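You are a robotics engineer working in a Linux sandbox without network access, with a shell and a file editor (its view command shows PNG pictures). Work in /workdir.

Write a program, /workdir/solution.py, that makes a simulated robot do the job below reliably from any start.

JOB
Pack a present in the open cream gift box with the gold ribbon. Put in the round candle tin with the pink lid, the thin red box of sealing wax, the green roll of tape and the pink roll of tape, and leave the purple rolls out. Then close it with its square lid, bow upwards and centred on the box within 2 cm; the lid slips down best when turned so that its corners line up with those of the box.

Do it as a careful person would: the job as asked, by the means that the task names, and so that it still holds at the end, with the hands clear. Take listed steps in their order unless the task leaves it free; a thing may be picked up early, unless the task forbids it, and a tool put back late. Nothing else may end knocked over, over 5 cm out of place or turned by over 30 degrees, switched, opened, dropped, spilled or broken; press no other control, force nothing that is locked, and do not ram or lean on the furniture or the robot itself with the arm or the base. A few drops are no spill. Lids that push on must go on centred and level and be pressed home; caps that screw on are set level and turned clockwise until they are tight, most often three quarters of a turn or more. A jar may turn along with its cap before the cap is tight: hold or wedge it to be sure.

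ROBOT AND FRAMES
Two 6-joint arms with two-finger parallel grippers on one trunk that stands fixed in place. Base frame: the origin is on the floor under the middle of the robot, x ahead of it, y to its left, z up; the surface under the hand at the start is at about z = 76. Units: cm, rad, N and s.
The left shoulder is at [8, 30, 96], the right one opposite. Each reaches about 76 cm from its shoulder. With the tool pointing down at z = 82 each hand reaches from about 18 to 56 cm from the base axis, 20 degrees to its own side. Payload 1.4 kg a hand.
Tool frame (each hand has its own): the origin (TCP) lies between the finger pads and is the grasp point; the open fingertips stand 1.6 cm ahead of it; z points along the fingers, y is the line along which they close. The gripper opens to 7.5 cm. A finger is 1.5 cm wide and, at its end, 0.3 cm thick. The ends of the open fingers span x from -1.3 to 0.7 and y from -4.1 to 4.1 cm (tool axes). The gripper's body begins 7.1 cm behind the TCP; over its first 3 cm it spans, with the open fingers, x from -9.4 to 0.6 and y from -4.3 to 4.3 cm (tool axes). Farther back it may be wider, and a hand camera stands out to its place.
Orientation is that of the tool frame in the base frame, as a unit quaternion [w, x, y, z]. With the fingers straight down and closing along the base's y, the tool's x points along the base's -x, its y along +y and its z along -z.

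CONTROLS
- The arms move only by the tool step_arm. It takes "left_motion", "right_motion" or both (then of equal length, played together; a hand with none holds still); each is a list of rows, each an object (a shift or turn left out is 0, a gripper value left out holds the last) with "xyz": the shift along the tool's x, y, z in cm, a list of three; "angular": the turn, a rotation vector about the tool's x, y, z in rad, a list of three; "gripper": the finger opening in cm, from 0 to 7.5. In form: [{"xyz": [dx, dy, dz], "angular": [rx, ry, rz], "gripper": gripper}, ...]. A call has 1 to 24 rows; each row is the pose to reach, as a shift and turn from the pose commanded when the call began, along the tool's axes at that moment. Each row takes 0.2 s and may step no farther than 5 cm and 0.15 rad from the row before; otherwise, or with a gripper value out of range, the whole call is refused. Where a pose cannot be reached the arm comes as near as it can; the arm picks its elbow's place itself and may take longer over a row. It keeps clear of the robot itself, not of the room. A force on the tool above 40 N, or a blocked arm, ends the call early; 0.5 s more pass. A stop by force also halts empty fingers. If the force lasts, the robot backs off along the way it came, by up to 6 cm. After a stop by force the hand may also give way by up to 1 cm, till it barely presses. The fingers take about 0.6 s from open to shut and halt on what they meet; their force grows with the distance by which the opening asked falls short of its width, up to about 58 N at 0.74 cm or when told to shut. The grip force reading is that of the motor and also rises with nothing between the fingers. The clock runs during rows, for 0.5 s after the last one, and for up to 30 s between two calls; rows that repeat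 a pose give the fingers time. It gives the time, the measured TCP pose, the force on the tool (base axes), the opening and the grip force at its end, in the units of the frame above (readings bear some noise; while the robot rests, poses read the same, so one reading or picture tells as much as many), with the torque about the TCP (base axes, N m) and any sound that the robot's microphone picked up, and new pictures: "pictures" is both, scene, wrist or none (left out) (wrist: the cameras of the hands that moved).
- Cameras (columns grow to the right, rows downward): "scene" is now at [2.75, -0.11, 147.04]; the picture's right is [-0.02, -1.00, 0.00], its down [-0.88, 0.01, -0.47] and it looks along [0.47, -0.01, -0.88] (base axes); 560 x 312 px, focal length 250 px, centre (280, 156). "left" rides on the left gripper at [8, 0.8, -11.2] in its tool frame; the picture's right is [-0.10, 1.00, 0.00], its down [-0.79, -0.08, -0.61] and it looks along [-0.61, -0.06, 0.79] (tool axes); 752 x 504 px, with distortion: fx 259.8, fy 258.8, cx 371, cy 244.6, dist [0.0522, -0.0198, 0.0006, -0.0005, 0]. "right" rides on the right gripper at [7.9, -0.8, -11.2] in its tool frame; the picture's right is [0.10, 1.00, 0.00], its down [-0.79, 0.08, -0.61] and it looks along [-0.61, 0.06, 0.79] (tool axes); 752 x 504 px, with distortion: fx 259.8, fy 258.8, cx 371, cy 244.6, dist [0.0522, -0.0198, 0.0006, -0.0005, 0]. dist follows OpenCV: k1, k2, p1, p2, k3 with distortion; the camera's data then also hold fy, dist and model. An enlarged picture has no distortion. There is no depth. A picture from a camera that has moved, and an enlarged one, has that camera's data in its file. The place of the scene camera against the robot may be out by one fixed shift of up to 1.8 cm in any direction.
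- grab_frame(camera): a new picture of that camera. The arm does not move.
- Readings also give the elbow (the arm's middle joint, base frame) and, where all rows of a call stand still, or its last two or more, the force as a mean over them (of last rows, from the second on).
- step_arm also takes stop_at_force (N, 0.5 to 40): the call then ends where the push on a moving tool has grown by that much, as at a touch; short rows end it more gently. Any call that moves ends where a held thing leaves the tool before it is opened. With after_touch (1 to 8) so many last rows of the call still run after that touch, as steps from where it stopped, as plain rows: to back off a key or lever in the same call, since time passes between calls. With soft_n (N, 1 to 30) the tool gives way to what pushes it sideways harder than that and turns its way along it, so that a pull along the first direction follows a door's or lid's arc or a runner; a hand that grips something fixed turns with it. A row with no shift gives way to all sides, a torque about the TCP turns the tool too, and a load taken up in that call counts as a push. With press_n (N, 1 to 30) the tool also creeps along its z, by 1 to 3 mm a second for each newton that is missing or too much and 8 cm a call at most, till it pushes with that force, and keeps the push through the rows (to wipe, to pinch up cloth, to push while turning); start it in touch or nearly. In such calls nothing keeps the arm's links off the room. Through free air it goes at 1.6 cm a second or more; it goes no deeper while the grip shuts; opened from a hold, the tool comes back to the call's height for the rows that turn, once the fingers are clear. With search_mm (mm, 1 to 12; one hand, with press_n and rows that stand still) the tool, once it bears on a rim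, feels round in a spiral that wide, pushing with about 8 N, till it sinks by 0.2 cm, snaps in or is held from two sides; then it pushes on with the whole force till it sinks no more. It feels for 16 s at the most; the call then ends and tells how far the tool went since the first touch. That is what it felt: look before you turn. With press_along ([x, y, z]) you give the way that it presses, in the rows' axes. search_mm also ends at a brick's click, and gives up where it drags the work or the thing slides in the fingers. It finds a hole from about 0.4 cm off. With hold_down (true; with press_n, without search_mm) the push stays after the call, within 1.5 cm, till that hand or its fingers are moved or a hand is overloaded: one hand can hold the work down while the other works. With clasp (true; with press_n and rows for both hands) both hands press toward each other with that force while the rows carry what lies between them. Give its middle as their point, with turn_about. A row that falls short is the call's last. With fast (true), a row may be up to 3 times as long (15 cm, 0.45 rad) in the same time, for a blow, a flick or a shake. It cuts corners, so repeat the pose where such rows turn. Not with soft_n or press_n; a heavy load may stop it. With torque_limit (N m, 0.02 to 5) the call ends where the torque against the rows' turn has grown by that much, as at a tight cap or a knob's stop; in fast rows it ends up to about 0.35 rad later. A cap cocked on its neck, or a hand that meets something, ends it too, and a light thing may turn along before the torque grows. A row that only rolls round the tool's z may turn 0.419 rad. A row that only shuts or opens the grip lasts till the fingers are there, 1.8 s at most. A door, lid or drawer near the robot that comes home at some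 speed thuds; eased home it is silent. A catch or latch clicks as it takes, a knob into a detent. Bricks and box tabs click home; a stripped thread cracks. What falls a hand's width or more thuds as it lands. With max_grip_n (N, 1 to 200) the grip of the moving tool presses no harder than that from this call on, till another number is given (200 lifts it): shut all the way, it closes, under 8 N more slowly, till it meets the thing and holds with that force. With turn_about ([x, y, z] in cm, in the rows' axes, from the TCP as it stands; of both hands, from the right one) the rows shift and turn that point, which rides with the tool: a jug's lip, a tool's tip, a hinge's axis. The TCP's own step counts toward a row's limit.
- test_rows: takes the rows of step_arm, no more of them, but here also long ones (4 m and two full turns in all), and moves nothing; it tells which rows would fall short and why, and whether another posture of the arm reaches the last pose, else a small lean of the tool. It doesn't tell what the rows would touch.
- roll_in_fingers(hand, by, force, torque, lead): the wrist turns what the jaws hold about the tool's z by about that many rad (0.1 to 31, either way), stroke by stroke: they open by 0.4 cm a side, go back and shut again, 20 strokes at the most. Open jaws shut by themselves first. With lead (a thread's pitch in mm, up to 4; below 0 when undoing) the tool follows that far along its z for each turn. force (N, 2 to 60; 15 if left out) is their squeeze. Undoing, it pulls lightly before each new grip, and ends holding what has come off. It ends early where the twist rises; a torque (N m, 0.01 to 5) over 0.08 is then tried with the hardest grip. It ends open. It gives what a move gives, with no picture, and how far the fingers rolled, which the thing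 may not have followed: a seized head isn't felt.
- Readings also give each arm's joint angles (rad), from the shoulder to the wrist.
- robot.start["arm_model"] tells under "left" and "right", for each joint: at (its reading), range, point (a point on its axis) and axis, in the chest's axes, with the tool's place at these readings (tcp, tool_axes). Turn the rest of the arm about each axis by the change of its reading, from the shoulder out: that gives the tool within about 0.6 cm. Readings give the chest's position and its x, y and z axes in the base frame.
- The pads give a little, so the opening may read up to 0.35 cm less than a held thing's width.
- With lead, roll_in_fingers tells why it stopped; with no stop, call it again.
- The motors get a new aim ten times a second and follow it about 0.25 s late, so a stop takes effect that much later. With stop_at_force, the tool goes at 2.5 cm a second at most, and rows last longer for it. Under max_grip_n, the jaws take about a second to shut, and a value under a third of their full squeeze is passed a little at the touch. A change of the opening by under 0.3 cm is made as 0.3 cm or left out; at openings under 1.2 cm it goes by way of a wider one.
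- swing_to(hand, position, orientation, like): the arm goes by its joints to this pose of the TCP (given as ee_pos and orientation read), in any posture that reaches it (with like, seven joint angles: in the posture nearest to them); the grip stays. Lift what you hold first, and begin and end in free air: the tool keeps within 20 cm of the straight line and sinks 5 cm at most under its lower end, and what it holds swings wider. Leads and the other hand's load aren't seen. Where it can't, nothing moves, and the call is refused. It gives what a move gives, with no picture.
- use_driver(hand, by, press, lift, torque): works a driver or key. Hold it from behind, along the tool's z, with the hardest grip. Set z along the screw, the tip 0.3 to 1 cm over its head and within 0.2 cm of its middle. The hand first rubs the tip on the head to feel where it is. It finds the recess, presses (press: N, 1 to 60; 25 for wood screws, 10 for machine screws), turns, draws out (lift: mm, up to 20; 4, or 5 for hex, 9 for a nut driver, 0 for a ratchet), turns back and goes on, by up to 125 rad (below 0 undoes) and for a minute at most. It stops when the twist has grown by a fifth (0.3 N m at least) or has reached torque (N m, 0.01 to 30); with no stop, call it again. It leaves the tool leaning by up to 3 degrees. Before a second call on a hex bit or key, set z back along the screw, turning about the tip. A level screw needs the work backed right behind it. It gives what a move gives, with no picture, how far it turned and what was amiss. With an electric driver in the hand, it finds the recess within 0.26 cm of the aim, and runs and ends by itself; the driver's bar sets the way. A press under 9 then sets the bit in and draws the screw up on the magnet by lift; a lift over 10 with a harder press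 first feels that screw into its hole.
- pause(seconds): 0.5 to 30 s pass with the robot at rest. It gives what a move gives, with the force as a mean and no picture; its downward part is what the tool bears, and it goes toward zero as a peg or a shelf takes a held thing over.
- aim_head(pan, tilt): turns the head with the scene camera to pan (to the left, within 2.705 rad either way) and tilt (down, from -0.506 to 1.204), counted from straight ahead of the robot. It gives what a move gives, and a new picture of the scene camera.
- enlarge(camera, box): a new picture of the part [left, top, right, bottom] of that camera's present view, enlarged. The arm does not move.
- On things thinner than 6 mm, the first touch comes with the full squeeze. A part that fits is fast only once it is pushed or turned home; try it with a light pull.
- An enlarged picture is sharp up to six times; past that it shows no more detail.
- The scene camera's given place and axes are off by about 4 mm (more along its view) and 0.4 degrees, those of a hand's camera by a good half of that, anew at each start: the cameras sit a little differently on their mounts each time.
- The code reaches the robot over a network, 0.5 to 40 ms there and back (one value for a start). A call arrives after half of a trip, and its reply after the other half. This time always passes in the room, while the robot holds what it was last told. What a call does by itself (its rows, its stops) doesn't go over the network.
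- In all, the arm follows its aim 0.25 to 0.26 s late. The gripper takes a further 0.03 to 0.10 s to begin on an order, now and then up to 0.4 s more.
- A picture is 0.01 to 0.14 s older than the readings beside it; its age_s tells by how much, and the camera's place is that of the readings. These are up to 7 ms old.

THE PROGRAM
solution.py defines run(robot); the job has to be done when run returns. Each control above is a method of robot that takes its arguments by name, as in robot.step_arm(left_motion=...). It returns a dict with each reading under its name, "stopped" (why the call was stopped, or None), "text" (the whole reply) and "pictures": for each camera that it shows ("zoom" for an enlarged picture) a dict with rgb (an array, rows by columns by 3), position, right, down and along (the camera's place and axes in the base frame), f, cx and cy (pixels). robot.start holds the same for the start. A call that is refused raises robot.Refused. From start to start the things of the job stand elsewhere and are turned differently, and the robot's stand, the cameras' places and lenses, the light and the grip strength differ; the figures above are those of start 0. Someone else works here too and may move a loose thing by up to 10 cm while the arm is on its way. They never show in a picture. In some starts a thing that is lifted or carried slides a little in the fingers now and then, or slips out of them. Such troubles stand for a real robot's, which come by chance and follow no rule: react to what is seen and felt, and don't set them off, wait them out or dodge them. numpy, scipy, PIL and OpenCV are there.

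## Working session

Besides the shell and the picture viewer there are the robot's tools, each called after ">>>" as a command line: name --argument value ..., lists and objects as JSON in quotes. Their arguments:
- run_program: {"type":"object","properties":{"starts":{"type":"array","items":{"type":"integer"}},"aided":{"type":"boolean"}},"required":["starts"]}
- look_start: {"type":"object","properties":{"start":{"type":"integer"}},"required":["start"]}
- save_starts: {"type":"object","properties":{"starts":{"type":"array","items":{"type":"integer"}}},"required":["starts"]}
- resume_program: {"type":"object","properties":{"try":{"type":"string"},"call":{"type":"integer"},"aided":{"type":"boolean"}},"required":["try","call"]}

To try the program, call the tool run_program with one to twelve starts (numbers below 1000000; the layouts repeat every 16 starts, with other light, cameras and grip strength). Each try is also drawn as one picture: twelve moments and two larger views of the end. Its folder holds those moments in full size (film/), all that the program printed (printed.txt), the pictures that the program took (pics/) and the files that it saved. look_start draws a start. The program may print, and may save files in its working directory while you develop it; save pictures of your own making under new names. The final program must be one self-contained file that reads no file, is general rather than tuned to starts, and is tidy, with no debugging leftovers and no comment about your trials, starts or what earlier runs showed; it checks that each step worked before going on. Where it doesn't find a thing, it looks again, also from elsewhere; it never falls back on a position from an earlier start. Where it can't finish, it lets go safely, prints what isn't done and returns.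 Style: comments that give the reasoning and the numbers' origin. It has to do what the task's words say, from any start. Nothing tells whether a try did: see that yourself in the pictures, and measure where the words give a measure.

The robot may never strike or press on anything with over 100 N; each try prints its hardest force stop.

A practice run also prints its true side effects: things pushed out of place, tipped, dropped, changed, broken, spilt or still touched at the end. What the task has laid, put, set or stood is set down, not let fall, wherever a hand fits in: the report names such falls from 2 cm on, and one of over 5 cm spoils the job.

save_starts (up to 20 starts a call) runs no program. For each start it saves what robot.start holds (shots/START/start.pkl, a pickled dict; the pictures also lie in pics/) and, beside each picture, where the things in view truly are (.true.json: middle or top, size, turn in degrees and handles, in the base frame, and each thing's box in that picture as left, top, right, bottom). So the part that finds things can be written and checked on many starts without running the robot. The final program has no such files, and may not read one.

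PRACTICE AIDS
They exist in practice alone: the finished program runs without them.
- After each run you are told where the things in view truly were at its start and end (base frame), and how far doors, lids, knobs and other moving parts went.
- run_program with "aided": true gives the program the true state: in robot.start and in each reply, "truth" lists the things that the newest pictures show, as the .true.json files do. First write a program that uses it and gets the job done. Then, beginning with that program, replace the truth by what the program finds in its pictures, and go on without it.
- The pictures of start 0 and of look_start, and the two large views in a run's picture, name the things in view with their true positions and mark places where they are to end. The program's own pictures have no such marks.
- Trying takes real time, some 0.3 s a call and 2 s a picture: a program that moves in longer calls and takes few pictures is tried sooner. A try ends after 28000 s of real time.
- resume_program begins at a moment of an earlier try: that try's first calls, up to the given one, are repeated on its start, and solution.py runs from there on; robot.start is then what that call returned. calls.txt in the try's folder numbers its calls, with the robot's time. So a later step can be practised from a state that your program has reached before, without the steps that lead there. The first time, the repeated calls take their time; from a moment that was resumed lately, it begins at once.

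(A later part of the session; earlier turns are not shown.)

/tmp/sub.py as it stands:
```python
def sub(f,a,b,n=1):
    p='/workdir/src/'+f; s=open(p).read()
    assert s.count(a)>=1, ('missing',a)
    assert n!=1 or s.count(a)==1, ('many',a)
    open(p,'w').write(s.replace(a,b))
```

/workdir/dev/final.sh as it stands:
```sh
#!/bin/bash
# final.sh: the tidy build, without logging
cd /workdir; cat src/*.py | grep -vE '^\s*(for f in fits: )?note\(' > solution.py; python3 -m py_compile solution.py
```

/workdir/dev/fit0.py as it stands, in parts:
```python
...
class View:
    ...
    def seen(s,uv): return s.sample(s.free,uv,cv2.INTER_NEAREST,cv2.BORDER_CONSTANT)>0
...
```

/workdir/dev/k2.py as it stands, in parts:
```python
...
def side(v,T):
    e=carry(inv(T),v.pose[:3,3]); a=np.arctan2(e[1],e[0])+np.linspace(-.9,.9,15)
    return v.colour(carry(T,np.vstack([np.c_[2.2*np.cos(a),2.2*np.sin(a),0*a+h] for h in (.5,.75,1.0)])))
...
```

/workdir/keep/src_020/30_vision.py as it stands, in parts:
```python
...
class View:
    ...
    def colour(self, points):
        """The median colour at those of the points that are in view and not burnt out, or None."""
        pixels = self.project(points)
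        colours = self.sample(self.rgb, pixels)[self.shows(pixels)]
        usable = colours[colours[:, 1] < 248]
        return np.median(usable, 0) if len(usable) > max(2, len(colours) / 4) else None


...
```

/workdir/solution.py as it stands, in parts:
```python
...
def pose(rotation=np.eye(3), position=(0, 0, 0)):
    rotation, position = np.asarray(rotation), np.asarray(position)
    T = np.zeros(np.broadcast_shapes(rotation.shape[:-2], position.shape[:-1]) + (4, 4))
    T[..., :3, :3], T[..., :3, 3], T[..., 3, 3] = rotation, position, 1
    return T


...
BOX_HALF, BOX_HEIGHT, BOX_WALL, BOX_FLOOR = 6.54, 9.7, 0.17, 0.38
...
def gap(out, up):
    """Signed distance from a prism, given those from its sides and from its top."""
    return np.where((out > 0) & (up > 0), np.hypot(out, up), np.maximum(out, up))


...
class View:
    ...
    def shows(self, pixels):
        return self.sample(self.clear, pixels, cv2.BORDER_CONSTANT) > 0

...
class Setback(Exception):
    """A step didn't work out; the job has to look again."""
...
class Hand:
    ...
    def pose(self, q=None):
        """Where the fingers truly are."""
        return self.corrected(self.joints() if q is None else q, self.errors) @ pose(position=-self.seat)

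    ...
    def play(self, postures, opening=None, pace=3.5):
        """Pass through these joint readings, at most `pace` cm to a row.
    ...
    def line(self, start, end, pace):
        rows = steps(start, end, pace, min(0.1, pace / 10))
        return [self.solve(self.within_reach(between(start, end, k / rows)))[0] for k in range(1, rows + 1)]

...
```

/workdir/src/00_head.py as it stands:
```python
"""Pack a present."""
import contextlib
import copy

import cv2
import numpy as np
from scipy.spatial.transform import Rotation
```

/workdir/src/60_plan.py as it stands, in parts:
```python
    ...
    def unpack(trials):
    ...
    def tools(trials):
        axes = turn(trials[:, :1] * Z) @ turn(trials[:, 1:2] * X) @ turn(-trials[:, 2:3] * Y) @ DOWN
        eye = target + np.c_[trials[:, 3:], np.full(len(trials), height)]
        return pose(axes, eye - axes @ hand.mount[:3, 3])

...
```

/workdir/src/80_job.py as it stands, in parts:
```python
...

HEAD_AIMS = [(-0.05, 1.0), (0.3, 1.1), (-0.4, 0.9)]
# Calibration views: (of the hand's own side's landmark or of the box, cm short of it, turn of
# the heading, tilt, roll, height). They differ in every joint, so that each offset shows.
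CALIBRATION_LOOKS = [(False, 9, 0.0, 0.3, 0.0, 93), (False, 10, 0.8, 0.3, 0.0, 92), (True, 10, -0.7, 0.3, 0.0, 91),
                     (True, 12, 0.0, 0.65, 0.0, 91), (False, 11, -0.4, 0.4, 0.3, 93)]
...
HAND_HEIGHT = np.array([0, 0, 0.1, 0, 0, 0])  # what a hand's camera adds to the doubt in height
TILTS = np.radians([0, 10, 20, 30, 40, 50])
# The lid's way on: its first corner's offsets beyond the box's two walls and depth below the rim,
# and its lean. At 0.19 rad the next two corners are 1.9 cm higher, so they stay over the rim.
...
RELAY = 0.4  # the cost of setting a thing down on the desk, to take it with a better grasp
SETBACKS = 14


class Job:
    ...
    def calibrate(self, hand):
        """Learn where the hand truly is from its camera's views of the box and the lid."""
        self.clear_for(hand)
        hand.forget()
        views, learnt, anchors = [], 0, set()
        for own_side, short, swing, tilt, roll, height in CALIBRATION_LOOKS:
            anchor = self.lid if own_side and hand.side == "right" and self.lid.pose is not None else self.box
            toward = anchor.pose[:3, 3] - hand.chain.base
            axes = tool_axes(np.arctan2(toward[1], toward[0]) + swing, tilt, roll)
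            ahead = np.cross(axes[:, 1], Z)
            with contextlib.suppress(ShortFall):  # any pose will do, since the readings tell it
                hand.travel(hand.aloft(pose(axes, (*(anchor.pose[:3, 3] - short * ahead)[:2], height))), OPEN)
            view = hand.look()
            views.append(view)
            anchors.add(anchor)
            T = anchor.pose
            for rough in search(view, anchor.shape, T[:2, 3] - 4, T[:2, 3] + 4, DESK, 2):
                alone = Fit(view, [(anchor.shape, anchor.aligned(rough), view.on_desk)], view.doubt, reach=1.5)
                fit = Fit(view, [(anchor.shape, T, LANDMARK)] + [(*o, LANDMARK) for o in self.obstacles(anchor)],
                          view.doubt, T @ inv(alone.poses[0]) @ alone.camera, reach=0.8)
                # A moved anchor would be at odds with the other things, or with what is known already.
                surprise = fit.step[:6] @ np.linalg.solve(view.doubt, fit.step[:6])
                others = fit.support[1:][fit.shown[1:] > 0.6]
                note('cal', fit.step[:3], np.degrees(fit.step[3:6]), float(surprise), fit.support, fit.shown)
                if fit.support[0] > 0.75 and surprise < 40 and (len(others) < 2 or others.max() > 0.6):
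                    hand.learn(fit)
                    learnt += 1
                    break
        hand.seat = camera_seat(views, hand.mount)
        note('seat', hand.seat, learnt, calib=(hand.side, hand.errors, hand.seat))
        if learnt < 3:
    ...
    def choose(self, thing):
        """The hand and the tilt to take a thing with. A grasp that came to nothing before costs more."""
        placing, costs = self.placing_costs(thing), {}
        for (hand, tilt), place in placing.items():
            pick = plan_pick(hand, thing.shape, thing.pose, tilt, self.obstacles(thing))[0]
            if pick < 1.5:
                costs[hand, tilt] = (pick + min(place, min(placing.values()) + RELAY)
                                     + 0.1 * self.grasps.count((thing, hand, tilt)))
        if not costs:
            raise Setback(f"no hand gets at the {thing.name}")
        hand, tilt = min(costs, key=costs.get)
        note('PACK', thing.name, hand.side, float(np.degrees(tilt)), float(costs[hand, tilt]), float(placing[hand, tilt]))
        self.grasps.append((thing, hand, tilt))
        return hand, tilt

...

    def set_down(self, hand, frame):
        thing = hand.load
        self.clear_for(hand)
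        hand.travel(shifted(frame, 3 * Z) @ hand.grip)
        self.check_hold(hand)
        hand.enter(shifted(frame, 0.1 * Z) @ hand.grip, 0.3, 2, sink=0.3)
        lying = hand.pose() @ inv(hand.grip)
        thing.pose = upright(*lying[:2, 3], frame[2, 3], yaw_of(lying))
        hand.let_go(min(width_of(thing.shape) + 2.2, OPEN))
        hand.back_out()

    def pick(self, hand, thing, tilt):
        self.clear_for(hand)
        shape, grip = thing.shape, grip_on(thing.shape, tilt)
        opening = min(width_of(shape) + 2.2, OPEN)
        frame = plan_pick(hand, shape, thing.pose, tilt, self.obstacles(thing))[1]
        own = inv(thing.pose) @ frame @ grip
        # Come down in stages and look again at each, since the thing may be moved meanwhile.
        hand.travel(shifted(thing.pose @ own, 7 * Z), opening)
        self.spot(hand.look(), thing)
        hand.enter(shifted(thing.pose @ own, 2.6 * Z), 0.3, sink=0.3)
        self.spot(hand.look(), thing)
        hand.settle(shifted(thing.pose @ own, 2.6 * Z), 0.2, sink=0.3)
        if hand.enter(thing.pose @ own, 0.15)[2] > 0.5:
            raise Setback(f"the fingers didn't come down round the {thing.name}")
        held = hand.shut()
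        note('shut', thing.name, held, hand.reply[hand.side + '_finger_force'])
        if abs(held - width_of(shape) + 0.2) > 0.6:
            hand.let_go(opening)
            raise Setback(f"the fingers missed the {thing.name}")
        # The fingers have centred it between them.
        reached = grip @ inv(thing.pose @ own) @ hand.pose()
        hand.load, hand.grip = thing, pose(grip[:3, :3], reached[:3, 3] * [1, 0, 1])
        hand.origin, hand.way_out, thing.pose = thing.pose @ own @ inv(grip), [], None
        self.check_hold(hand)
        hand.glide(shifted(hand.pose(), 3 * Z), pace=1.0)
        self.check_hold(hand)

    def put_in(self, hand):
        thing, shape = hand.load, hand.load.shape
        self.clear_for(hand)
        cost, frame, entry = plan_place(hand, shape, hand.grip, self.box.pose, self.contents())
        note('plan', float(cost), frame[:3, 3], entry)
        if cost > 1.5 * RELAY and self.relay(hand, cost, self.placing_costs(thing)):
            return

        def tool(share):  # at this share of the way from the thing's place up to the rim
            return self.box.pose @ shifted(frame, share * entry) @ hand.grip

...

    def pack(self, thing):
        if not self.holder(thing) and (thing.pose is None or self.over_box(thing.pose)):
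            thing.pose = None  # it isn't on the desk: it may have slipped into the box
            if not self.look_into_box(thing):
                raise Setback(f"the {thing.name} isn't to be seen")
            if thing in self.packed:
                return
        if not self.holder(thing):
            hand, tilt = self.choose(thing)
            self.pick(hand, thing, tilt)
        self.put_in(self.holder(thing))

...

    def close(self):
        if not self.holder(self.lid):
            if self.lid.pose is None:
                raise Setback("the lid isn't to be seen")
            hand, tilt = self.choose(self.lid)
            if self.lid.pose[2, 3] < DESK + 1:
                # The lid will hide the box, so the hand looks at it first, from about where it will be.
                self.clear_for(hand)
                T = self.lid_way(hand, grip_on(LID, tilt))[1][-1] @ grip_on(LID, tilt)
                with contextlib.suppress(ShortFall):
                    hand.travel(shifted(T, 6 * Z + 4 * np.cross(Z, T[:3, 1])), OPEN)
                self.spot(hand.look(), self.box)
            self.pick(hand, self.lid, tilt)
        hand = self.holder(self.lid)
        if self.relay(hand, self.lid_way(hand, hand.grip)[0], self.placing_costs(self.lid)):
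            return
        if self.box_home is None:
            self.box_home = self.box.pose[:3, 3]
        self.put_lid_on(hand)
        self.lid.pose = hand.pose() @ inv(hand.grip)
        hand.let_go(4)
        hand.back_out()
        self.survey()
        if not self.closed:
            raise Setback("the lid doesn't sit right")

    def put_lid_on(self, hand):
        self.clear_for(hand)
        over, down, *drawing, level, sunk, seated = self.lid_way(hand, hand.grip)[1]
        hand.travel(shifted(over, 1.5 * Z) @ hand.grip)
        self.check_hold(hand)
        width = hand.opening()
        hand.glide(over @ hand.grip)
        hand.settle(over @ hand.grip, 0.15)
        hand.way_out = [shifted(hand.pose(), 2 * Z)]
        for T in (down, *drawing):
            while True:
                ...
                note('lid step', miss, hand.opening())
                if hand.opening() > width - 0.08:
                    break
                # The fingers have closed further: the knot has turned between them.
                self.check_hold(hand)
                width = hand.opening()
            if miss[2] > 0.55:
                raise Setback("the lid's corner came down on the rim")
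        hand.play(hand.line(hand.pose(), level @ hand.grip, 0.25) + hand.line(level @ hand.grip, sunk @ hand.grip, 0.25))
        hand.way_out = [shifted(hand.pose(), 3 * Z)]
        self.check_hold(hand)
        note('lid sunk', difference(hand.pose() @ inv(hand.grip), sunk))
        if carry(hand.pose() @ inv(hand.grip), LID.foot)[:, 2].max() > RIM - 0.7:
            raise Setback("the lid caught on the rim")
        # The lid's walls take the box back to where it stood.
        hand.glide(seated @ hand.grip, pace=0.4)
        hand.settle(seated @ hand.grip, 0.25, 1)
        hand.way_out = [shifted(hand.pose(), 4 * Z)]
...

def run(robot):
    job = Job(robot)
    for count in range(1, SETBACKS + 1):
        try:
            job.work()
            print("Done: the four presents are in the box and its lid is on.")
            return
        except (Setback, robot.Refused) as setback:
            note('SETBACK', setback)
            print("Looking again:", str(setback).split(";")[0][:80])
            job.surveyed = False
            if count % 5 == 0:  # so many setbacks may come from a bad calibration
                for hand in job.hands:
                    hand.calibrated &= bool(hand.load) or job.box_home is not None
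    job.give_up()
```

```bash
cd /workdir; cat src/40_gripper.py src/50_hand.py
```

```text
# ---------------------------------------------------------------------------
# The gripper's shape in tool axes, measured in side views of it.
# ---------------------------------------------------------------------------

OPEN = 7.5
# A finger is a wedge both ways: at each z, how far back (-x) it reaches and how thick it is.
FINGER_Z = np.array([1.6, 1.0, 0.0, -1.0, -2.0, -3.0, -4.0, -4.8, -5.4, -7.0])
FINGER_BACK = np.array([-0.5, -1.1, -1.95, -2.8, -3.7, -4.6, -5.8, -7.2, -9.4, -9.4])
FINGER_THICK = np.array([0.25, 0.3, 0.5, 0.7, 1.05, 1.47, 1.9, 2.25, 2.4, 2.4])
FINGER_FRONT = 0.65
# Blocks as (lowest corner, highest corner): the rail, the motor and the wrist behind it.
BODY = [((-9.4, -4.3, -9.0), (0.65, 4.3, -6.3)), ((-7.3, -2.9, -20.0), (-1.5, 2.9, -9.0))]
# The camera on its rod, as balls (x, y, z, radius) that cover it on either hand.
CAMERA = np.array([(x, 0, -11.5, 0.7) for x in np.arange(-1.5, 6.1, 0.75)]
                  + [(7.6, y, -11.7, 1.6) for y in (-0.8, 0.8)])


def corners(low, high):
    return np.array(np.meshgrid(*zip(low, high)), float).reshape(3, -1).T


def finger_section(z, opening, side):
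    back, thick = (np.interp(-z, -FINGER_Z, table) for table in (FINGER_BACK, FINGER_THICK))
    return np.array([(x, side * (opening / 2 + y), z) for x in (FINGER_FRONT, back) for y in (0, thick)])


def skin(low, high, spacing):
    """Points on the faces of a block."""
    steps = [np.linspace(a, b, 2 + int((b - a) / spacing)) for a, b in zip(low, high)]
    grid = np.array(np.meshgrid(*steps)).reshape(3, -1).T
    return grid[(np.isclose(grid, low) | np.isclose(grid, high)).any(1)]


def gripper_cloud(opening):
    """Points on the fingers, the rail and the motor, for checks of clearance."""
    points = [skin(*BODY[0], 2.5), [(-4.4, 0, -18) + p for p in circle(2.9, 0, 1, 8)[:, :3]],
              [(-4.4, 0, -12) + p for p in circle(2.9, 0, 1, 8)[:, :3]]]
    for side in (1, -1):
        for z in np.r_[np.linspace(1.6, -5.4, 11), -7]:
            section = finger_section(z, opening, side)
            points += [section, np.linspace(section[1], section[3], 2 + int(-section[3, 0] / 2.2))[1:-1]]
    return np.vstack(points)


def hide_gripper(view, tool, opening):
    for side in (1, -1):
        for z0, z1 in zip(FINGER_Z[:-1], FINGER_Z[1:]):
            view.hide(carry(tool, np.vstack([finger_section(z, opening, side) for z in (z0, z1)])))
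    for low, high in BODY:
        view.hide(carry(tool, corners(low, high)))


def finger_silhouette():
    """Points and tangents along the open fingers as the hand's camera sees them.

    The visible back edge is the chamfer's, a little ahead of FINGER_BACK.
    """
    levels = [1.6, 1, 0, -1, -2, -3, -4]
    back = [(x, 3.75, z) for x, z in zip([-0.41, -0.96, -1.83, -2.46, -3.09, -3.72], levels)]
    outer = [(0.6, 3.75 + y, z) for y, z in zip([0.17, 0.29, 0.5, 0.67, 1.05, 1.47, 1.89], levels)]
    rows = [edge(np.array(a), np.array(b), Z, 0.2, 0.1)
            for line in (back, outer) for a, b in zip(line, line[1:])]
    rows = np.vstack(rows + [edge(np.array([0.6, 3.8, 1.4]), np.array([0.6, 3.95, 1.4]), Z, 0.03, 0)])
    rows = np.vstack([rows, rows * np.tile([1, -1, 1], 3)])
    return rows[:, :3], rows[:, 3:6]


def camera_seat(views, mount):
    """How far the camera sits from its nominal mount, from the open fingers in several pictures.

    The fingers stand still in the picture while the background changes, so their edges add up.
    """
    points, tangents = finger_silhouette()
    offsets = np.arange(-16, 16.01, 0.25)
    colours = [cv2.GaussianBlur(view.rgb.astype(np.float32), (0, 0), 0.8) for view in views]
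    seat = np.zeros(3)
    for span in (0.7, 0.14):
        def project(p):
            return views[0].project(p, shifted(mount, seat))
        at, normals = across(project, points, tangents, tangents)
        line = at[:, None] + offsets[:, None] * normals[:, None]
        contrast = sum(np.log1p(np.linalg.norm(View.sample(image, line + normals[:, None])
                                               - View.sample(image, line - normals[:, None]), axis=2) / 8)
                       for image in colours)
        slope = np.stack([((project(points + 0.02 * a) - at) * normals).sum(1) / 0.02 for a in np.eye(3)])
        trials = np.stack(np.meshgrid(*[np.linspace(-span, span, 17)] * 3), -1).reshape(-1, 3)
        index = np.clip(np.round((16 - trials @ slope) * 4).astype(int), 0, len(offsets) - 1)
        seat = seat + trials[contrast[np.arange(len(at)), index].mean(1).argmax()]
    return seat


# ---------------------------------------------------------------------------
# One arm: its readings, its calibration and its moves.
# ---------------------------------------------------------------------------

WORK_MIDDLE = np.array([45.0, 0.0, DESK])
# What may lie between the readings and the truth: an offset in each joint (the wrist's are the
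# large ones), a shift and turn of the tool, and a shift and turn of the whole arm against the
# desk as the scene camera places it. Once these are fitted, LOOK_NOISE is what remains.
CALIBRATION_SPREAD = np.array([0.015, 0.015, 0.015, 0.04, 0.04, 0.05,
                               0.7, 0.7, 0.7, 0.006, 0.006, 0.006,
                               1.2, 1.2, 0.6, 0.007, 0.007, 0.007])
LOOK_NOISE = np.array([0.1, 0.1, 0.08, 0.003, 0.003, 0.003])
# How far each joint trails its command through friction, and how much more than a small step
# must be commanded within that band; both fitted to the readings after small random steps.
DEAD_BAND = np.array([0.004, 0.012, 0.005, 0.004, 0.005, 0.004])
STICKINESS = np.array([0.7, 3.0, 1.0, 0.7, 1.5, 1.0])
GRIP_N = 20  # the things weigh under 1 N; card and the tin's lid shouldn't be crushed
CLEAR_HEIGHT = DESK + 15  # over the box (9.7) and the rack of stickers behind it (13)
# The robot's own platform, as test_rows outlines it, and the parts of the hand that may meet it
# or the shoulder: the camera and the corners of the rail, as balls.
PLATFORM_FRONT, PLATFORM_TOP, SHOULDER_RADIUS = 17.4, 86.2, 7.0
OUTERMOST = np.array([(7.9, 0, -11.2, 2.0)] + [(x, y, -6.5, 1.2) for x in (0.6, -9.4) for y in (-4.3, 4.3)]
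                     + [(0, y, 1.6, 1.2) for y in (-4, 4)])


class Setback(Exception):
    """A step didn't work out; the job has to look again."""


class ShortFall(Setback):
    """The arm couldn't take a pose, though it met nothing."""


def steps(A, B, shift, angle):
    apart = difference(A, B)
    return 1 + int(max(np.linalg.norm(apart[:3]) / shift, np.linalg.norm(apart[3:]) / angle))


class Hand:
    def __init__(self, robot, side):
        self.robot, self.side = robot, side
        self.chain = Chain(robot.start, side)
        self.reply = robot.start
        self.aim = self.reading()  # the pose last commanded, in terms of the readings
        self.mount = inv(self.reading()) @ View(robot.start["pictures"][side]).given
        self.sag = np.zeros(6)
        self.load = self.grip = None  # the thing that it holds, and the tool's pose in its frame
        self.origin = None  # where that thing stood
        self.way_out = []  # the poses by which it came into a tight place
        self.adrift = False
        self.forget()

    def forget(self):
        self.calibrated, self.seat = False, np.zeros(3)
        self.errors = np.zeros(len(CALIBRATION_SPREAD))
        self.doubt = np.diag(CALIBRATION_SPREAD ** 2)

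    def reading(self):
        w, x, y, z = self.reply[self.side + "_orientation"]
        return pose(Rotation.from_quat([x, y, z, w]).as_matrix(), self.reply[self.side + "_ee_pos"])

    def opening(self):
        return self.reply[self.side + "_opening"]

    def holds(self):
        """Whether the fingers squeeze, at the load's width less the 0.2 cm that their pads give."""
        return (self.reply[self.side + "_finger_force"] > GRIP_N / 4
                and -0.7 < self.opening() - (width_of(self.load.shape) - 0.2) < 0.4)

    def joints(self):
        return self.chain.inverse(self.reading())[0]

    def corrected(self, q, errors):
        """The tool frame to which the camera's nominal mount refers."""
        return (nudge(errors[12:], WORK_MIDDLE) @ self.chain.forward(q + errors[:6])
                @ nudge(errors[6:12], np.zeros(3)))

    def pose(self, q=None):
        """Where the fingers truly are."""
        return self.corrected(self.joints() if q is None else q, self.errors) @ pose(position=-self.seat)

    def solve(self, T):
        """The readings at which the fingers truly stand at T (one pose or a stack), and the
        ease of that posture: under 0 it can't be taken, from 1 on it is comfortable."""
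        bare = (inv(nudge(self.errors[12:], WORK_MIDDLE)) @ T @ pose(position=self.seat)
                @ inv(nudge(self.errors[6:12], np.zeros(3))))
        q, spare = self.chain.inverse(bare)
        q = q - self.errors[:6]
        balls = carry(bare, OUTERMOST[:, :3])
        room = np.minimum(gap(balls[..., 0] - PLATFORM_FRONT, balls[..., 2] - PLATFORM_TOP),
                          np.linalg.norm(balls - self.chain.points[1], axis=-1) - SHOULDER_RADIUS)
        room = (room - OUTERMOST[:, 3]).min(-1)
        # Near full stretch the arm follows badly, and so does a wrist bent by over 1.2 rad.
        return q, np.minimum.reduce([(spare - 0.8) / 2.2, (1.2 - q[..., 3]) / 0.15, (room - 0.3) / 1.5,
                                     (self.chain.margin(q) - 0.1) / 0.2])

    def locate(self, view):
        """Give a picture of this hand's camera its best pose, and mask the gripper in it."""
        view.joints = self.chain.inverse(view.given @ inv(self.mount))[0]
        view.tool = self.pose(view.joints)
        frame = self.corrected(view.joints, self.errors)
        view.pose = frame @ self.mount
        view.pivot = frame[:3, 3]
        view.slopes = np.transpose([difference(self.corrected(view.joints, self.errors + 1e-4 * e), frame)
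                                    for e in np.eye(len(self.errors))]) / 1e-4
        view.doubt = view.slopes @ self.doubt @ view.slopes.T + np.diag(LOOK_NOISE ** 2)
        return view

    def look(self):
        view = self.locate(View(self.robot.grab_frame(camera=self.side)["pictures"][self.side]))
        hide_gripper(view, view.tool, self.opening())
        return view

    def learn(self, fit):
        """Kalman update of the calibration from where a fit found the camera."""
        view = fit.view
        gain = self.doubt @ view.slopes.T @ np.linalg.inv(view.doubt)
        self.errors = self.errors + gain @ fit.step[:6]
        self.doubt = self.doubt - gain @ (view.doubt - fit.covariance[:6, :6]) @ gain.T

    def send(self, aims, opening=None, **options):
        """Play commanded poses as rows, 24 to a call. Raises Setback if a call is cut short."""
        for first in range(0, len(aims), 24):
            rows = []
            for T in aims[first:first + 24]:
                step = inv(self.aim) @ T
                rows.append({"xyz": step[:3, 3].tolist(),
                             "angular": Rotation.from_matrix(step[:3, :3]).as_rotvec().tolist()})
                if opening is not None:
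                    rows[-1]["gripper"] = float(np.clip(opening, 0, OPEN))
            self.reply = self.robot.step_arm(**{self.side + "_motion": rows}, **options)
            self.aim = T
            if self.reply["stopped"] or "out of reach" in self.reply["text"]:
                note('STOPPED', self.reply["stopped"], [l for l in self.reply["text"].split("\n") if "reach" in l])
                # The next rows count from about where the hand stands, until `anchor` makes it exact.
                self.aim, self.sag, self.adrift = self.reading(), np.zeros(6), True
                if self.reply["stopped"]:
                    raise Setback(self.reply["stopped"])
                raise ShortFall(f"the {self.side} hand fell short")

    def anchor(self):
        """In free air: make the commanded pose known again, by the one command that names it outright."""
        here = {argument: list(self.reply[f"{self.side}_{name}"]) for argument, name in (
            ("position", "ee_pos"), ("orientation", "orientation"), ("like", "joint angles"))}
        aim, self.reply = self.reading(), self.robot.swing_to(hand=self.side, **here)
        self.aim, self.sag, self.adrift = aim, np.zeros(6), False

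    def play(self, postures, opening=None, pace=3.5):
        """Pass through these joint readings, at most `pace` cm to a row.

        Friction lets each joint trail its command by a dead band, so the command leads by as
        much. Whatever trails beyond the band is sag, and is added too.
        """
        q, aims = self.joints(), [self.aim]
        lead = self.chain.inverse(self.aim)[0] - q
        drag = np.clip(lead - self.sag, -DEAD_BAND, DEAD_BAND)
        self.sag = np.clip(lead - drag, -2.5 * DEAD_BAND, 2.5 * DEAD_BAND)
        for posture in postures:
            drag = np.clip(drag + STICKINESS * (posture - q), -DEAD_BAND, DEAD_BAND)
            q, start, end = posture, aims[-1], self.chain.forward(posture + drag + self.sag)
            rows = steps(start, end, pace + 1, 0.14)
            aims += [between(start, end, k / rows) for k in range(1, rows + 1)]
        self.send(aims[1:], opening)

    def within_reach(self, T):
        """T, leaning outward if it is too far for the arm, or moved outward if it is too near."""
        out = (T[:3, 3] - self.chain.base) * (1, 1, 0)
        out /= np.linalg.norm(out)
        amount = np.arange(50)[:, None]
        leaning = pose(turn(np.radians(amount) * np.cross(out, Z)) @ T[:3, :3], T[:3, 3])
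        choices = np.stack([leaning, shifted(T, 0.15 * amount * (out + X))], 1).reshape(-1, 4, 4)
        return choices[np.minimum(self.solve(choices)[1], 0).argmax()]

    def aloft(self, T):
        """T, raised until the hand and its load pass over everything."""
        points = np.vstack([gripper_cloud(OPEN), CAMERA[:, :3] + (1.5, 0, 1.5)]
                           + ([carry(inv(self.grip), self.load.shape.hull)] if self.load else []))
        for _ in range(3):
            T = self.within_reach(shifted(T, max(CLEAR_HEIGHT - carry(T, points)[:, 2].min(), 0) * Z))
        return T

    def line(self, start, end, pace):
        rows = steps(start, end, pace, min(0.1, pace / 10))
        return [self.solve(self.within_reach(between(start, end, k / rows)))[0] for k in range(1, rows + 1)]

    def glide(self, T, opening=None, pace=2.0):
        self.play(self.line(self.pose(), T, pace), opening, pace)

    def travel(self, T, opening=None):
        """Rise, swing across by the joints, and come down to T."""
        if self.adrift:
            self.glide(self.aloft(shifted(self.pose(), 2 * Z)), opening)
            self.anchor()
        up, over = self.aloft(self.pose()), self.aloft(T)
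        start, end = self.solve(up)[0], self.solve(over)[0]
        rows = max(steps(up, over, 3.0, 0.11), int(np.abs(end - start).max() / 0.11))
        across = [self.solve(self.aloft(self.pose(q)))[0] for q in np.linspace(start, end, rows + 1)[1:]]
        self.play(self.line(self.pose(), up, 2.0) + across + self.line(over, T, 2.0), opening)

    def settle(self, T, tolerance=0.12, tries=5, sink=0.0):
        """Creep onto T. Returns how far off the hand stays, which is much only if it is blocked.

        It may stay up to `sink` too low: on a way down, rising again would only take up the
        joints' slack the wrong way.
        """
        for attempt in range(tries + 1):
            low = np.clip(self.pose()[2, 3] - T[2, 3], -sink, 0)
            target = self.solve(self.within_reach(shifted(T, low * Z)))[0]
            miss = difference(self.pose(), self.pose(target))
            if attempt == tries or np.linalg.norm(miss * [1, 1, 0.7, 6, 6, 6]) < tolerance:
                note('  settle', attempt, miss[:3], np.degrees(miss[3:]))
                return miss[:3]
            self.play([target])

    def enter(self, T, tolerance, tries=4, sink=0.0):
        """One careful leg into a tight place. Returns how far off the hand stays."""
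        self.way_out.append(self.pose())
        self.glide(T, pace=0.8)
        return self.settle(T, tolerance, tries, sink)

    def back_out(self):
        while self.way_out:
            self.glide(self.way_out.pop(), pace=1.0)

    def let_go(self, opening):
        self.load = None
        self.send([self.aim] * 3, opening)

    def shut(self):
        """Grip, and return the opening at which the fingers came to rest."""
        self.send([self.aim] * 6, 0, max_grip_n=GRIP_N)
        return self.opening()

    def park(self):
        """Off to the side, where the arm hides nothing from the head, but still over the desk."""
        side = 1 if self.side == "left" else -1
        T = pose(tool_axes(0.26 * side, 0.2), (38, 42 * side, 96))
        if np.linalg.norm(difference(self.pose(), T)) > 4 or not self.load and self.opening() < OPEN - 1:
            self.travel(T, None if self.load else OPEN)
```

```bash
cd /workdir; cat src/60_plan.py src/70_world.py; cat /tmp/sub.py
```

```text
# ---------------------------------------------------------------------------
# Planning: poses that keep the gripper clear of everything and that the arm can take.
# A plan's cost is about 0 where it is roomy and passes 1 where the hand would graze something.
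# ---------------------------------------------------------------------------

RIM = DESK + BOX_HEIGHT
PAD_X = -0.35  # the middle of the fingertips' pads
RELEASE = 0.4  # how much wider than a thing the fingers open inside the box


def optimise(cost, middle, span, rounds=36, size=130):
    """Differential evolution within middle +- span. Returns the least cost and its numbers."""
    random = np.random.default_rng(0)
    low, high = np.subtract(middle, span), np.add(middle, span)
    herd = random.uniform(low, high, (12 * size, len(span)))
    costs = cost(herd)
    for _ in range(rounds):
        best = np.argsort(costs)[:size // 3]
        a, b, c = herd[random.choice(best, (3, size))]
        trials = np.clip(a + 0.7 * (b - c), low, high)
        herd, costs = np.vstack([herd[best], trials]), np.r_[costs[best], cost(trials)]
    return costs.min(), herd[costs.argmin()]


def tightness(clearance, scale=0.45):
    """1 at a graze, a tenth at 1 cm; within a collision it goes on rising evenly."""
    return np.exp(-np.maximum(clearance, 0) / scale) + np.maximum(-clearance, 0) / scale


def strain(hand, tools):
    ease = hand.solve(tools)[1]
    return 0.4 * (1 - np.clip(ease, 0, 1)) ** 2 + np.where(ease < 0, 2 - ease, 0)


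def clearance(tools, opening, obstacles):
    """The least distance from the gripper at each pose to solids, listed as (shape, pose)."""
    sight = np.linspace(0, CAMERA[-1, :3], 12)  # the camera has to see between the fingers
    balls = np.vstack([np.pad(np.vstack([gripper_cloud(opening), sight]), ((0, 0), (0, 1))), CAMERA])
    least = np.full(len(tools), 9.0)
    for shape, T in obstacles:
        distance = shape.distance(carry(inv(T) @ tools, balls[:, :3])) - balls[:, 3]
        least = np.minimum(least, distance.min(1))
    return least


def width_of(shape):
    return 2 * RIBBON_HALF if shape is LID else 2 * shape.half[1]


def grip_on(shape, tilt):
    """The tool's pose in a thing's frame: leaning by tilt along its x, closing across it."""
    axes = tool_axes(0, tilt)
    # Heights of the fingertips and of the middle of the pinch. The lid is held by its knot, the
    # standing wax box by its upper 2.2 cm and flat things with the tips just off the desk.
    if shape is LID:
        tips, pinch = LID_HEIGHT + 0.35, KNOT_TOP - 0.8
    else:
        tips = max(shape.height - 1.9, 0.3)
        pinch = max(tips + 0.9, shape.height - 1.2)
    height = tips - (axes @ (FINGER_FRONT, 0, FINGER_Z[0]))[2]
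    along = (pinch - height - PAD_X * axes[2, 0]) / axes[2, 2]
    return pose(axes, pinch * Z - axes @ (PAD_X, 0, along))


def plan_pick(hand, shape, T, tilt, obstacles):
    """The cost and the thing's frame, turned so that grip_on gives the best grasp."""
    yaws = np.arange(0, 2 * np.pi - 0.01, shape.period or np.radians(5))
    frames = T @ pose(turn(yaws[:, None] * Z))
    tools = frames @ grip_on(shape, tilt)
    opening = min(width_of(shape) + 2.2, OPEN)
    cost = (tightness(clearance(tools, opening, obstacles), 0.8)
            + np.maximum(strain(hand, tools), strain(hand, shifted(tools, 3 * Z)))
            + 0.03 * hand.solve(tools)[0][:, 5] ** 2)
    # Beyond the job's things stands clutter that isn't modelled, up to 12 cm tall: keep over
    # the thing or on the near side of it.
    body = carry(tools, np.vstack([gripper_cloud(opening), CAMERA[:, :3]]))
    beyond = np.where(body[..., 2] < DESK + 12.5, body[..., 0] - T[0, 3], 0).max(1)
    cost += 0.03 * np.maximum(beyond - 6, 0) * (T[0, 3] + beyond > 50)
    return cost.min(), frames[cost.argmin()]


def plan_relay(hand, taker, tilt, obstacles):
    """The cost and the place on the desk for a hand's load, from where `taker` can grasp it anew.

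    The places tried lie in the middle of the desk, in front of all clutter.
    """
    shape = hand.load.shape
    frames = np.array([upright(x, y, DESK, yaw) for x in (40, 42, 44) for y in range(-15, 16, 3)
                       for yaw in np.arange(24) * np.pi / 12])
    giving, *taking = (strain(who, frames @ grip) + tightness(clearance(frames @ grip, OPEN, obstacles), 1.2)
                       for who, grip in [(hand, hand.grip)] + [
                           (taker, upright(0, 0, 0, yaw) @ grip_on(shape, tilt)) for yaw in (0, np.pi)])
    room = np.min([other.outside(carry(inv(T) @ frames, shape.foot)).min(1) for other, T in obstacles], 0)
    cost = giving + np.minimum(*taking) + tightness(room - 1, 1.2)
    return cost.min(), frames[cost.argmin()]


def rest_height(centres, packed):
    """For places in the box, the height of the highest thing under them."""
    return np.max([np.full(len(centres), BOX_FLOOR)]
                  + [(shape.outside(carry(inv(T), centres)) < 0) * (T[2, 3] + shape.height) for shape, T in packed], 0)


def plan_place(hand, shape, grip, box, packed):
    """The cost, the thing's pose in the box, and the shift from there to its way in at the rim.

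    The gripper's rail is nearly as long as the box is wide, so the hand goes in leaning, with
    the camera hanging outside the near wall. `packed` lists (shape, pose) in the box's frame.
    """
    cloud = gripper_cloud(min(width_of(shape) + RELEASE, OPEN))
    inner = BOX_HALF - BOX_WALL

    def unpack(trials):
        centre = np.c_[trials[:, :2], np.zeros(len(trials))]
        rest, off_centre = rest_height(centre, packed), np.zeros(len(trials))
        for other, T in packed:  # only the tapes are stacked, and only on the round things' middles
            on = np.isclose(rest, T[2, 3] + other.height)
            apart = np.hypot(*(centre - T[:3, 3])[:, :2].T)
            off_centre += on * (np.maximum(apart - other.half[1] + 1.9, 0) + 9 * (other is WAX) + 3 * (shape is WAX))
        axes = turn(trials[:, 2:3] * Z) @ turn(np.c_[trials[:, 3:5], np.zeros(len(trials))])
        low = (shape.hull @ axes[:, 2].T).min(0)
        frames = pose(axes, centre + (rest + trials[:, 5] - low)[:, None] * Z)
        entry = np.c_[trials[:, 6:], BOX_HEIGHT + 0.8 - rest - trials[:, 5]]
        return frames, entry, rest, off_centre

    def cost(trials):
        frames, entry, rest, off_centre = unpack(trials)
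        total = np.maximum(strain(hand, box @ frames @ grip), strain(hand, box @ shifted(frames, entry) @ grip))
        total += (0.5 * off_centre + 0.25 * (frames[:, 2, 3] - rest) + 0.02 * np.hypot(*entry[:, :2].T)
                  + 3 * trials[:, 3] ** 2 * (shape is WAX))
        if not packed:  # leave room beside the first thing
            total -= 0.15 * np.sqrt(np.abs(trials[:, :2]) + 0.1).sum(1) + 0.1 * np.abs(trials[:, :2]).min(1)
        worth = total < np.sort(total)[:200].max() + 1  # skip what is hopeless already
        frames, entry, rest = frames[worth], entry[worth], rest[worth]
        # A graze only pushes the box aside, but fingers that open against two walls would lift it.
        fingers = carry(frames @ grip, cloud)
        sunk = np.where(fingers[..., 2:] < BOX_HEIGHT + 0.3, fingers, frames[:, None, :3, 3])
        total[worth] += 3 * tightness(2 * inner - np.ptp(sunk[..., :2], axis=1).max(1), 0.22)
        least = np.full(len(frames), 9.0)
        for share in (0, 0.3, 0.6, 0.9):
            at = shifted(frames, share * entry)
            fingers, thing, camera = carry(at @ grip, cloud), carry(at, shape.hull), carry(at @ grip, CAMERA[:, :3])
            inside = np.concatenate([fingers, thing], 1)
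            gaps = [gap(inner - np.maximum(np.abs(inside[..., 0]), np.abs(inside[..., 1])), inside[..., 2] - BOX_HEIGHT),
                    gap(np.abs(BOX.outside(camera) + BOX_WALL / 2), camera[..., 2] - BOX_HEIGHT) - CAMERA[:, 3],
                    fingers[..., 2] - BOX_FLOOR + 1.2]
            for other, T in packed if share < 0.5 else []:
                under = (T[2, 3] + other.height < rest + 0.01)[:, None]
                gaps += [other.distance(carry(inv(T), fingers)) + 1.2 * under,
                         other.distance(carry(inv(T), thing)) + 9 * under]
            least = np.minimum(least, np.min([g.min(1) for g in gaps], 0))
        total[worth] += tightness(least)
        total[~worth] += 9
        return total

    toward = box[:3, 3] - hand.chain.base
    facing = np.arctan2(toward[1], toward[0]) - yaw_of(box)
    room = inner - shape.half[1]
    least, best = optimise(cost, [0, 0, facing, 0, 0, 0.6, 0, 0], [room, room, 2.0, 0.25, 0.25, 0.6, 2.5, 2.5])
    frames, entry = unpack(best[None])[:2]
    return least, frames[0], entry[0]


def plan_look(hand, target, height):
    """The cost and the pose from which the hand's camera looks straight down on a point."""
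    def tools(trials):
        axes = turn(trials[:, :1] * Z) @ turn(trials[:, 1:2] * X) @ turn(-trials[:, 2:3] * Y) @ DOWN
        eye = target + np.c_[trials[:, 3:], np.full(len(trials), height)]
        return pose(axes, eye - axes @ hand.mount[:3, 3])

    def cost(trials):
        cameras = tools(trials) @ hand.mount
        right, down, ahead = np.einsum("nij,ni->jn", cameras[:, :3, :3], target - cameras[:, :3, 3])
        # The gripper fills the picture's lower half, so the point belongs 0.4 rad above its middle.
        return (strain(hand, tools(trials)) + 0.1 * np.hypot(*trials[:, 3:].T) + 0.02 * trials[:, 0] ** 2
                + np.arctan2(right, ahead) ** 2 + 3 * (np.arctan2(down, ahead) + 0.4) ** 2)

    least, best = optimise(cost, [0, 0, 0.1, 0, 0], [2.6, 0.7, 0.6, 8, 8])
    return least, tools(best[None])[0]


# ---------------------------------------------------------------------------
# Telling the things apart, and finding them with the head's camera.
# ---------------------------------------------------------------------------

WORK_AREA = np.array([[14.0, -54.0], [74.0, 46.0]])  # all that the hands can reach


def tint(view, T, points):
    """The logarithms of red / green and blue / green at points of a thing; NaN if hidden or burnt out."""
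    colours = view.colours(carry(T, points))
    usable = colours[colours[:, 1] < 248]
    if len(usable) <= max(2, len(colours) / 4):
        return np.full(2, np.nan)
    colour = np.median(usable, 0) + 5
    return np.log(colour[[0, 2]] / colour[1])


def tape_colour(view, shape, T):
    """Judged on the shaded side wall where 4 pixels of it show, since the top is often burnt out.

    Red and blue add up to about -0.2 on the green roll and +0.2 on the pink one; blue alone is
    under -0.05 on both, and over 0.2 on a purple one.
    """
    eye = carry(inv(T), view.pose[:3, 3])
    ring = circle(1, 0, 1, 40)[:, :3]
    facing = ring[ring @ eye > 0.6 * np.hypot(*eye[:2])] * TAPE_RADIUS
    tints = [tint(view, T, ring * (TAPE_RADIUS + TAPE_BORE) / 2 + TAPE_HEIGHT * Z)]
    if view.focal[0] * TAPE_HEIGHT * (np.hypot(*eye[:2]) - TAPE_RADIUS) / (eye @ eye) > 4:
        tints.insert(0, tint(view, T, np.vstack([facing + height * Z for height in (0.5, 0.75, 1.0)])))
    red, blue = next((t for t in tints if not np.isnan(t[0])), tints[0])
    note('      ~tint', red, blue)
    return "purple" if blue > 0.08 else "green" if red + blue < -0.03 else "pink" if red > 0 else None


def tin_colour(view, shape, T):
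    """On the label's stripes red and blue add up to over 0.1; on the polish tin's cream label, to under 0."""
    colours = view.colours(carry(T, np.vstack([circle(r, TIN_HEIGHT, 1, 36)[:, :3] for r in (1.7, 2.0, 2.3)]))) + 5
    if len(colours) < 10:
        return None
    red, blue = np.log(colours[:, [0, 2]] / colours[:, 1:2]).T
    return "pink" if np.percentile(red + blue, 75) > 0.05 and np.median(red) < 0.7 and np.median(blue) < 0.1 else None


def wax_colour(view, shape, T):
    """Red at both ends and in the middle, as far as they show."""
    reds = [tint(view, T, np.array([(x + step, y * shape.half[1], shape.height)
                                    for step in (-0.4, 0, 0.4) for y in (-0.4, 0.4)]))[0] for x in (-4.2, 0, 4.2)]
    return "red" if np.fmin.reduce(reds) > 0.55 else None


def ribbon_colour(view, shape, T):
    """The ribbon and the bow make a cross that has less blue than the quarters between, burnt out or not."""
    def blue(ways, distances):
        colours = view.colours(carry(T, np.vstack([k * ways for k in distances]) + LID_HEIGHT * Z)) + 5
        return colours[:, 2] / colours[:, 1]
    cross, quarters = blue(SIDES, range(1, 7)), blue(SIDES + np.roll(SIDES, 1, 0), (3, 4, 5))
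    return "gold" if len(quarters) and np.sum(cross < 0.8 * np.median(quarters)) > 5 else None


def merit(fit):
    return fit.support[0] * fit.shown[0] ** 0.2


class Thing:
    def __init__(self, name, shapes, colour=None, judge=None):
        self.name, self.shapes, self.colour, self.judge = name, shapes, colour, judge
        self.shape, self.pose = shapes[0], None  # pose is None while it isn't on the desk, or not found

    def sightings(self, view, low, high, count=3, support=0.65, floor=DESK, leeway=0):
        """Fits of this thing between two corners, the best first; `sure` marks those of its colour.

        It stands at height `floor`; `leeway` widens the spread of its pose.
        """
        guesses = [(shape, T) for shape in self.shapes for T in search(view, shape, low, high, floor, count)]
        fits = [Fit(view, [(shape, T, view.on_desk + leeway)], reach=0.5 + np.max(leeway) / 2) for shape, T in guesses]
        if self.pose is not None and np.all((low < self.pose[:2, 3]) & (self.pose[:2, 3] < high)):
            fits += [Fit(view, [(self.shape, self.pose, view.on_desk + leeway)], reach=reach) for reach in (0.5, 1.2)]
        for f in fits: note('    ~sight', self.name, f.poses[0][:3,3], float(np.degrees(yaw_of(f.poses[0]))), float(np.degrees(lean_of(f.poses[0]))), f.support, f.shown, self.judge and self.judge(view, f.things[0][0], f.poses[0]))
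        kept = []
        for fit in fits:
            if fit.support[0] > support and fit.shown[0] > 0.35:
                colour = self.judge and self.judge(view, fit.things[0][0], fit.poses[0])
                # Glare or shade can spoil a colour; an outline just where the thing was needs none.
                stayed = self.moved(fit) < 1.2
                fit.sure = colour == self.colour or stayed and fit.support[0] > 0.6
                if colour in (self.colour, None):
                    kept.append((fit.sure + merit(fit) + 0.15 * stayed, fit))
        return [fit for _, fit in sorted(kept, key=lambda entry: -entry[0])]

    def near(self, view, middle, radius, sure=True, **where):
        fits = self.sightings(view, middle[:2] - radius, middle[:2] + radius, 2 if radius < 5 else 4, **where)
        return fits[0] if fits and (fits[0].sure or not sure) else None

    def aligned(self, T):
        """Of the poses that look the same as T, the one turned most like the last known."""
        if self.pose is None:
            return T
        apart = yaw_of(self.pose) - yaw_of(T)
        return T @ upright(0, 0, 0, apart - (wrap(apart, self.shape.period) if self.shape.period else 0))

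    def moved(self, fit):
        """How far a sighting puts the thing's farthest part from where it was thought to be."""
        if self.pose is None or fit.things[0][0] is not self.shape:
            return np.inf
        apart = difference(self.aligned(fit.poses[0]), self.pose)
        return np.hypot(*apart[:2]) + abs(apart[5]) * self.shape.half.max()

    def take(self, fit):
        self.shape = fit.things[0][0]
        self.pose = self.aligned(fit.poses[0])

    def hull(self):
        return carry(self.pose, self.shape.hull)


class Head:
    def __init__(self, robot):
        self.robot, self.whole = robot, None
        self.rise = None  # how much higher the camera is than it is said to be

    def view(self, picture):
        view = View(picture)
        if self.rise is None:
            view.on_desk = view.on_desk + (0, 0, 1.2, 0.005, 0.005, 0)
        else:
            view.pose = shifted(view.given, self.rise * Z)
        return view

    def aim(self, pan, tilt):
        self.whole = self.view(self.robot.aim_head(pan=pan, tilt=tilt)["pictures"]["scene"])

    def zoom(self, points, margin=1.6):
        """A new picture that just holds these points, enlarged six times at the most."""
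        pixels, full = self.whole.project(points), np.array(self.whole.tone.shape[::-1])
        low, high = pixels.min(0), pixels.max(0)
        size = full * np.clip(margin * ((high - low) / full).max(), 1 / 6, 1)
        corner = np.clip((low + high - size) / 2, 0, full - size)
        box = np.round(np.r_[corner, corner + size]).astype(int).tolist()
        return self.view(self.robot.enlarge(camera="scene", box=box)["pictures"]["zoom"])

    def find(self, things):
        """Search the whole work area, and check each find in a close-up. Returns the fits."""
        wide = self.zoom(corners((*WORK_AREA[0] + 8, DESK), (*WORK_AREA[1] - 4, DESK)), 1.0)
        fits = {}
        for thing in things:
            # In the wide picture an outline tells more than a colour.
            for rough in sorted(thing.sightings(wide, *WORK_AREA, count=5, support=0.5),
                                key=lambda fit: -merit(fit) - 0.2 * fit.sure)[:3]:
                shape, T, _ = rough.things[0]
                # A close-up of the dark desk is overexposed, so the wide picture's colour will do.
                fit = thing.near(self.zoom(carry(T, shape.hull)), T[:3, 3], 2, not rough.sure, support=0.7)
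                note('    ~close', thing.name, T[:2, 3], rough.support, rough.sure, fit and (fit.support, fit.sure))
                if fit:
                    fits[thing] = fit
                    break
        # The camera's given height may be out by 2 cm; the large things' sizes tell by how much.
        heights = [fit.poses[0][2, 3] for fit in fits.values() if fit.things[0][0] in (BOX, LID)]
        if self.rise is None and heights:
            note('rise', heights)
            self.rise = DESK - np.mean(heights)
            fits = {thing: thing.near(self.view(fit.view.picture), fit.poses[0][:3, 3], 2, sure=False)
                    for thing, fit in fits.items()}
        return {thing: fit for thing, fit in fits.items() if fit}
def sub(f,a,b,n=1):
    p='/workdir/src/'+f; s=open(p).read()
    assert s.count(a)>=1, ('missing',a)
    assert n!=1 or s.count(a)==1, ('many',a)
    open(p,'w').write(s.replace(a,b))
```

```bash
cd /workdir; cp -r src keep/src_026pre; cat > /tmp/e.py <<'EOF'
import sys; sys.path.insert(0,'/tmp')
from sub import sub
sub('00_head.py','"""Pack a present."""','''"""Pack four presents into the gift box and close it with its lid.

Seeing. The things' sizes are known, so each is found by fitting its outline to the edges in a
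picture, and told from its look-alikes by colour. The head's camera finds everything on the desk.

Calibrating. The arms' readings are out by several degrees, while the lid has under 2 mm of play.
So each hand first looks at the box and the lid from five postures and fits its joints' offsets.

Packing. The tin, the wax and the two tapes go in one by one. For each, the hand, the grasp and
the place in the box are chosen so that the gripper keeps clear of the walls and the thing can be
set down rather than dropped. A hand then looks into the box for it.

Closing. The lid is taken by the knot of its bow and goes on corner first. The head's camera then
checks that it sits level, centred and all the way down.

A step that finds something amiss (a thing moved, missed or slipped) raises Setback. The job then
looks at the desk anew and goes on with whatever is left to do.
"""''')
sub('60_plan.py','''            gaps = [gap(inner - np.maximum(np.abs(inside[..., 0]), np.abs(inside[..., 1])), inside[..., 2] - BOX_HEIGHT),
''','''            to_wall = inner - np.maximum(np.abs(inside[..., 0]), np.abs(inside[..., 1]))
            gaps = [gap(to_wall, inside[..., 2] - BOX_HEIGHT),
''')
sub('60_plan.py','''    def unpack(trials):
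''','''    def unpack(trials):  # a trial: x, y, yaw, two leans, height over its rest, and x, y of the way in
''')
sub('60_plan.py','''    def tools(trials):
''','''    def tools(trials):  # a trial: heading, roll, tilt, and the camera's x, y off the point
''')
sub('80_job.py','''        hand.play(hand.line(hand.pose(), level @ hand.grip, 0.25) + hand.line(level @ hand.grip, sunk @ hand.grip, 0.25))
''','''        # Levelled in one call, so that the pull on the box doesn't slacken on the way.
        hand.play(hand.line(hand.pose(), level @ hand.grip, 0.25)
                  + hand.line(level @ hand.grip, sunk @ hand.grip, 0.25))
''')
sub('80_job.py','''HEAD_AIMS = [(-0.05, 1.0), (0.3, 1.1), (-0.4, 0.9)]
# Calibration views: (of the hand's own side's landmark or of the box, cm short of it, turn of
# the heading, tilt, roll, height). They differ in every joint, so that each offset shows.
''','''HEAD_AIMS = [(-0.05, 1.0), (0.3, 1.1), (-0.4, 0.9)]  # pan, tilt: the whole desk, then more to either side
# Calibration views: (whether the right hand faces the lid instead of the box, cm short of that,
# turn of the heading, tilt, roll, height). They differ in every joint, so that each offset shows.
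''')
sub('80_job.py','''TILTS = np.radians([0, 10, 20, 30, 40, 50])
''','''TILTS = np.radians([0, 10, 20, 30, 40, 50])  # of the fingers, from straight down
''')
sub('80_job.py','''SETBACKS = 14
''','''SETBACKS = 14  # before it gives up: nearly three for each thing to be moved
''')
sub('80_job.py','''        for own_side, short, swing, tilt, roll, height in CALIBRATION_LOOKS:
            anchor = self.lid if own_side and hand.side == "right" and self.lid.pose is not None else self.box
''','''        for at_lid, short, swing, tilt, roll, height in CALIBRATION_LOOKS:
            anchor = self.lid if at_lid and hand.side == "right" and self.lid.pose is not None else self.box
''')
sub('80_job.py','''                # A moved anchor would be at odds with the other things, or with what is known already.
''','''                # A moved anchor would be at odds with the other things, or with what is known already.
                # The surprise is a chi-square of six terms: chance keeps it far under 40.
''')
sub('80_job.py','''            if pick < 1.5:
''','''            if pick < 1.5:  # beyond that the hand would run into something, or not reach
''')
sub('80_job.py','''    def set_down(self, hand, frame):
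''','''    def set_down(self, hand, frame):
        """Stand the load on the desk at this pose."""
''')
sub('80_job.py','''    def pick(self, hand, thing, tilt):
''','''    def pick(self, hand, thing, tilt):
        """Grasp a thing and lift it by 3 cm. The fingers come down 1.1 cm clear of it on each side."""
''')
sub('80_job.py','''    def put_in(self, hand):
''','''    def put_in(self, hand):
        """Set the load down in the box, and look whether it lies there."""
''')
sub('80_job.py','''    def pack(self, thing):
''','''    def pack(self, thing):
        """Bring a present into the box from wherever it is: on the desk, or in a hand already."""
''')
sub('80_job.py','''    def close(self):
''','''    def close(self):
        """Fetch the lid, put it on, and look with the head's camera whether it sits right."""
''')
sub('80_job.py','''    def put_lid_on(self, hand):
''','''    def put_lid_on(self, hand):
        """Lead the held lid along its way. Where the hand stays too high, the lid has met the rim."""
''')
sub('80_job.py','''def run(robot):
''','''def run(robot):
    """Do the job, and after each setback look again and go on from what is seen."""
''')
EOF
python3 /tmp/e.py && dev/final.sh && wc -l solution.py && awk 'length>120{print FILENAME": "FNR}' solution.py; grep -n "note\|truth\|open(" solution.py | head; cp -r src keep/src_026
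```

```text
1640 solution.py
598:# What may lie between the readings and the truth: an offset in each joint (the wrist's are the
```

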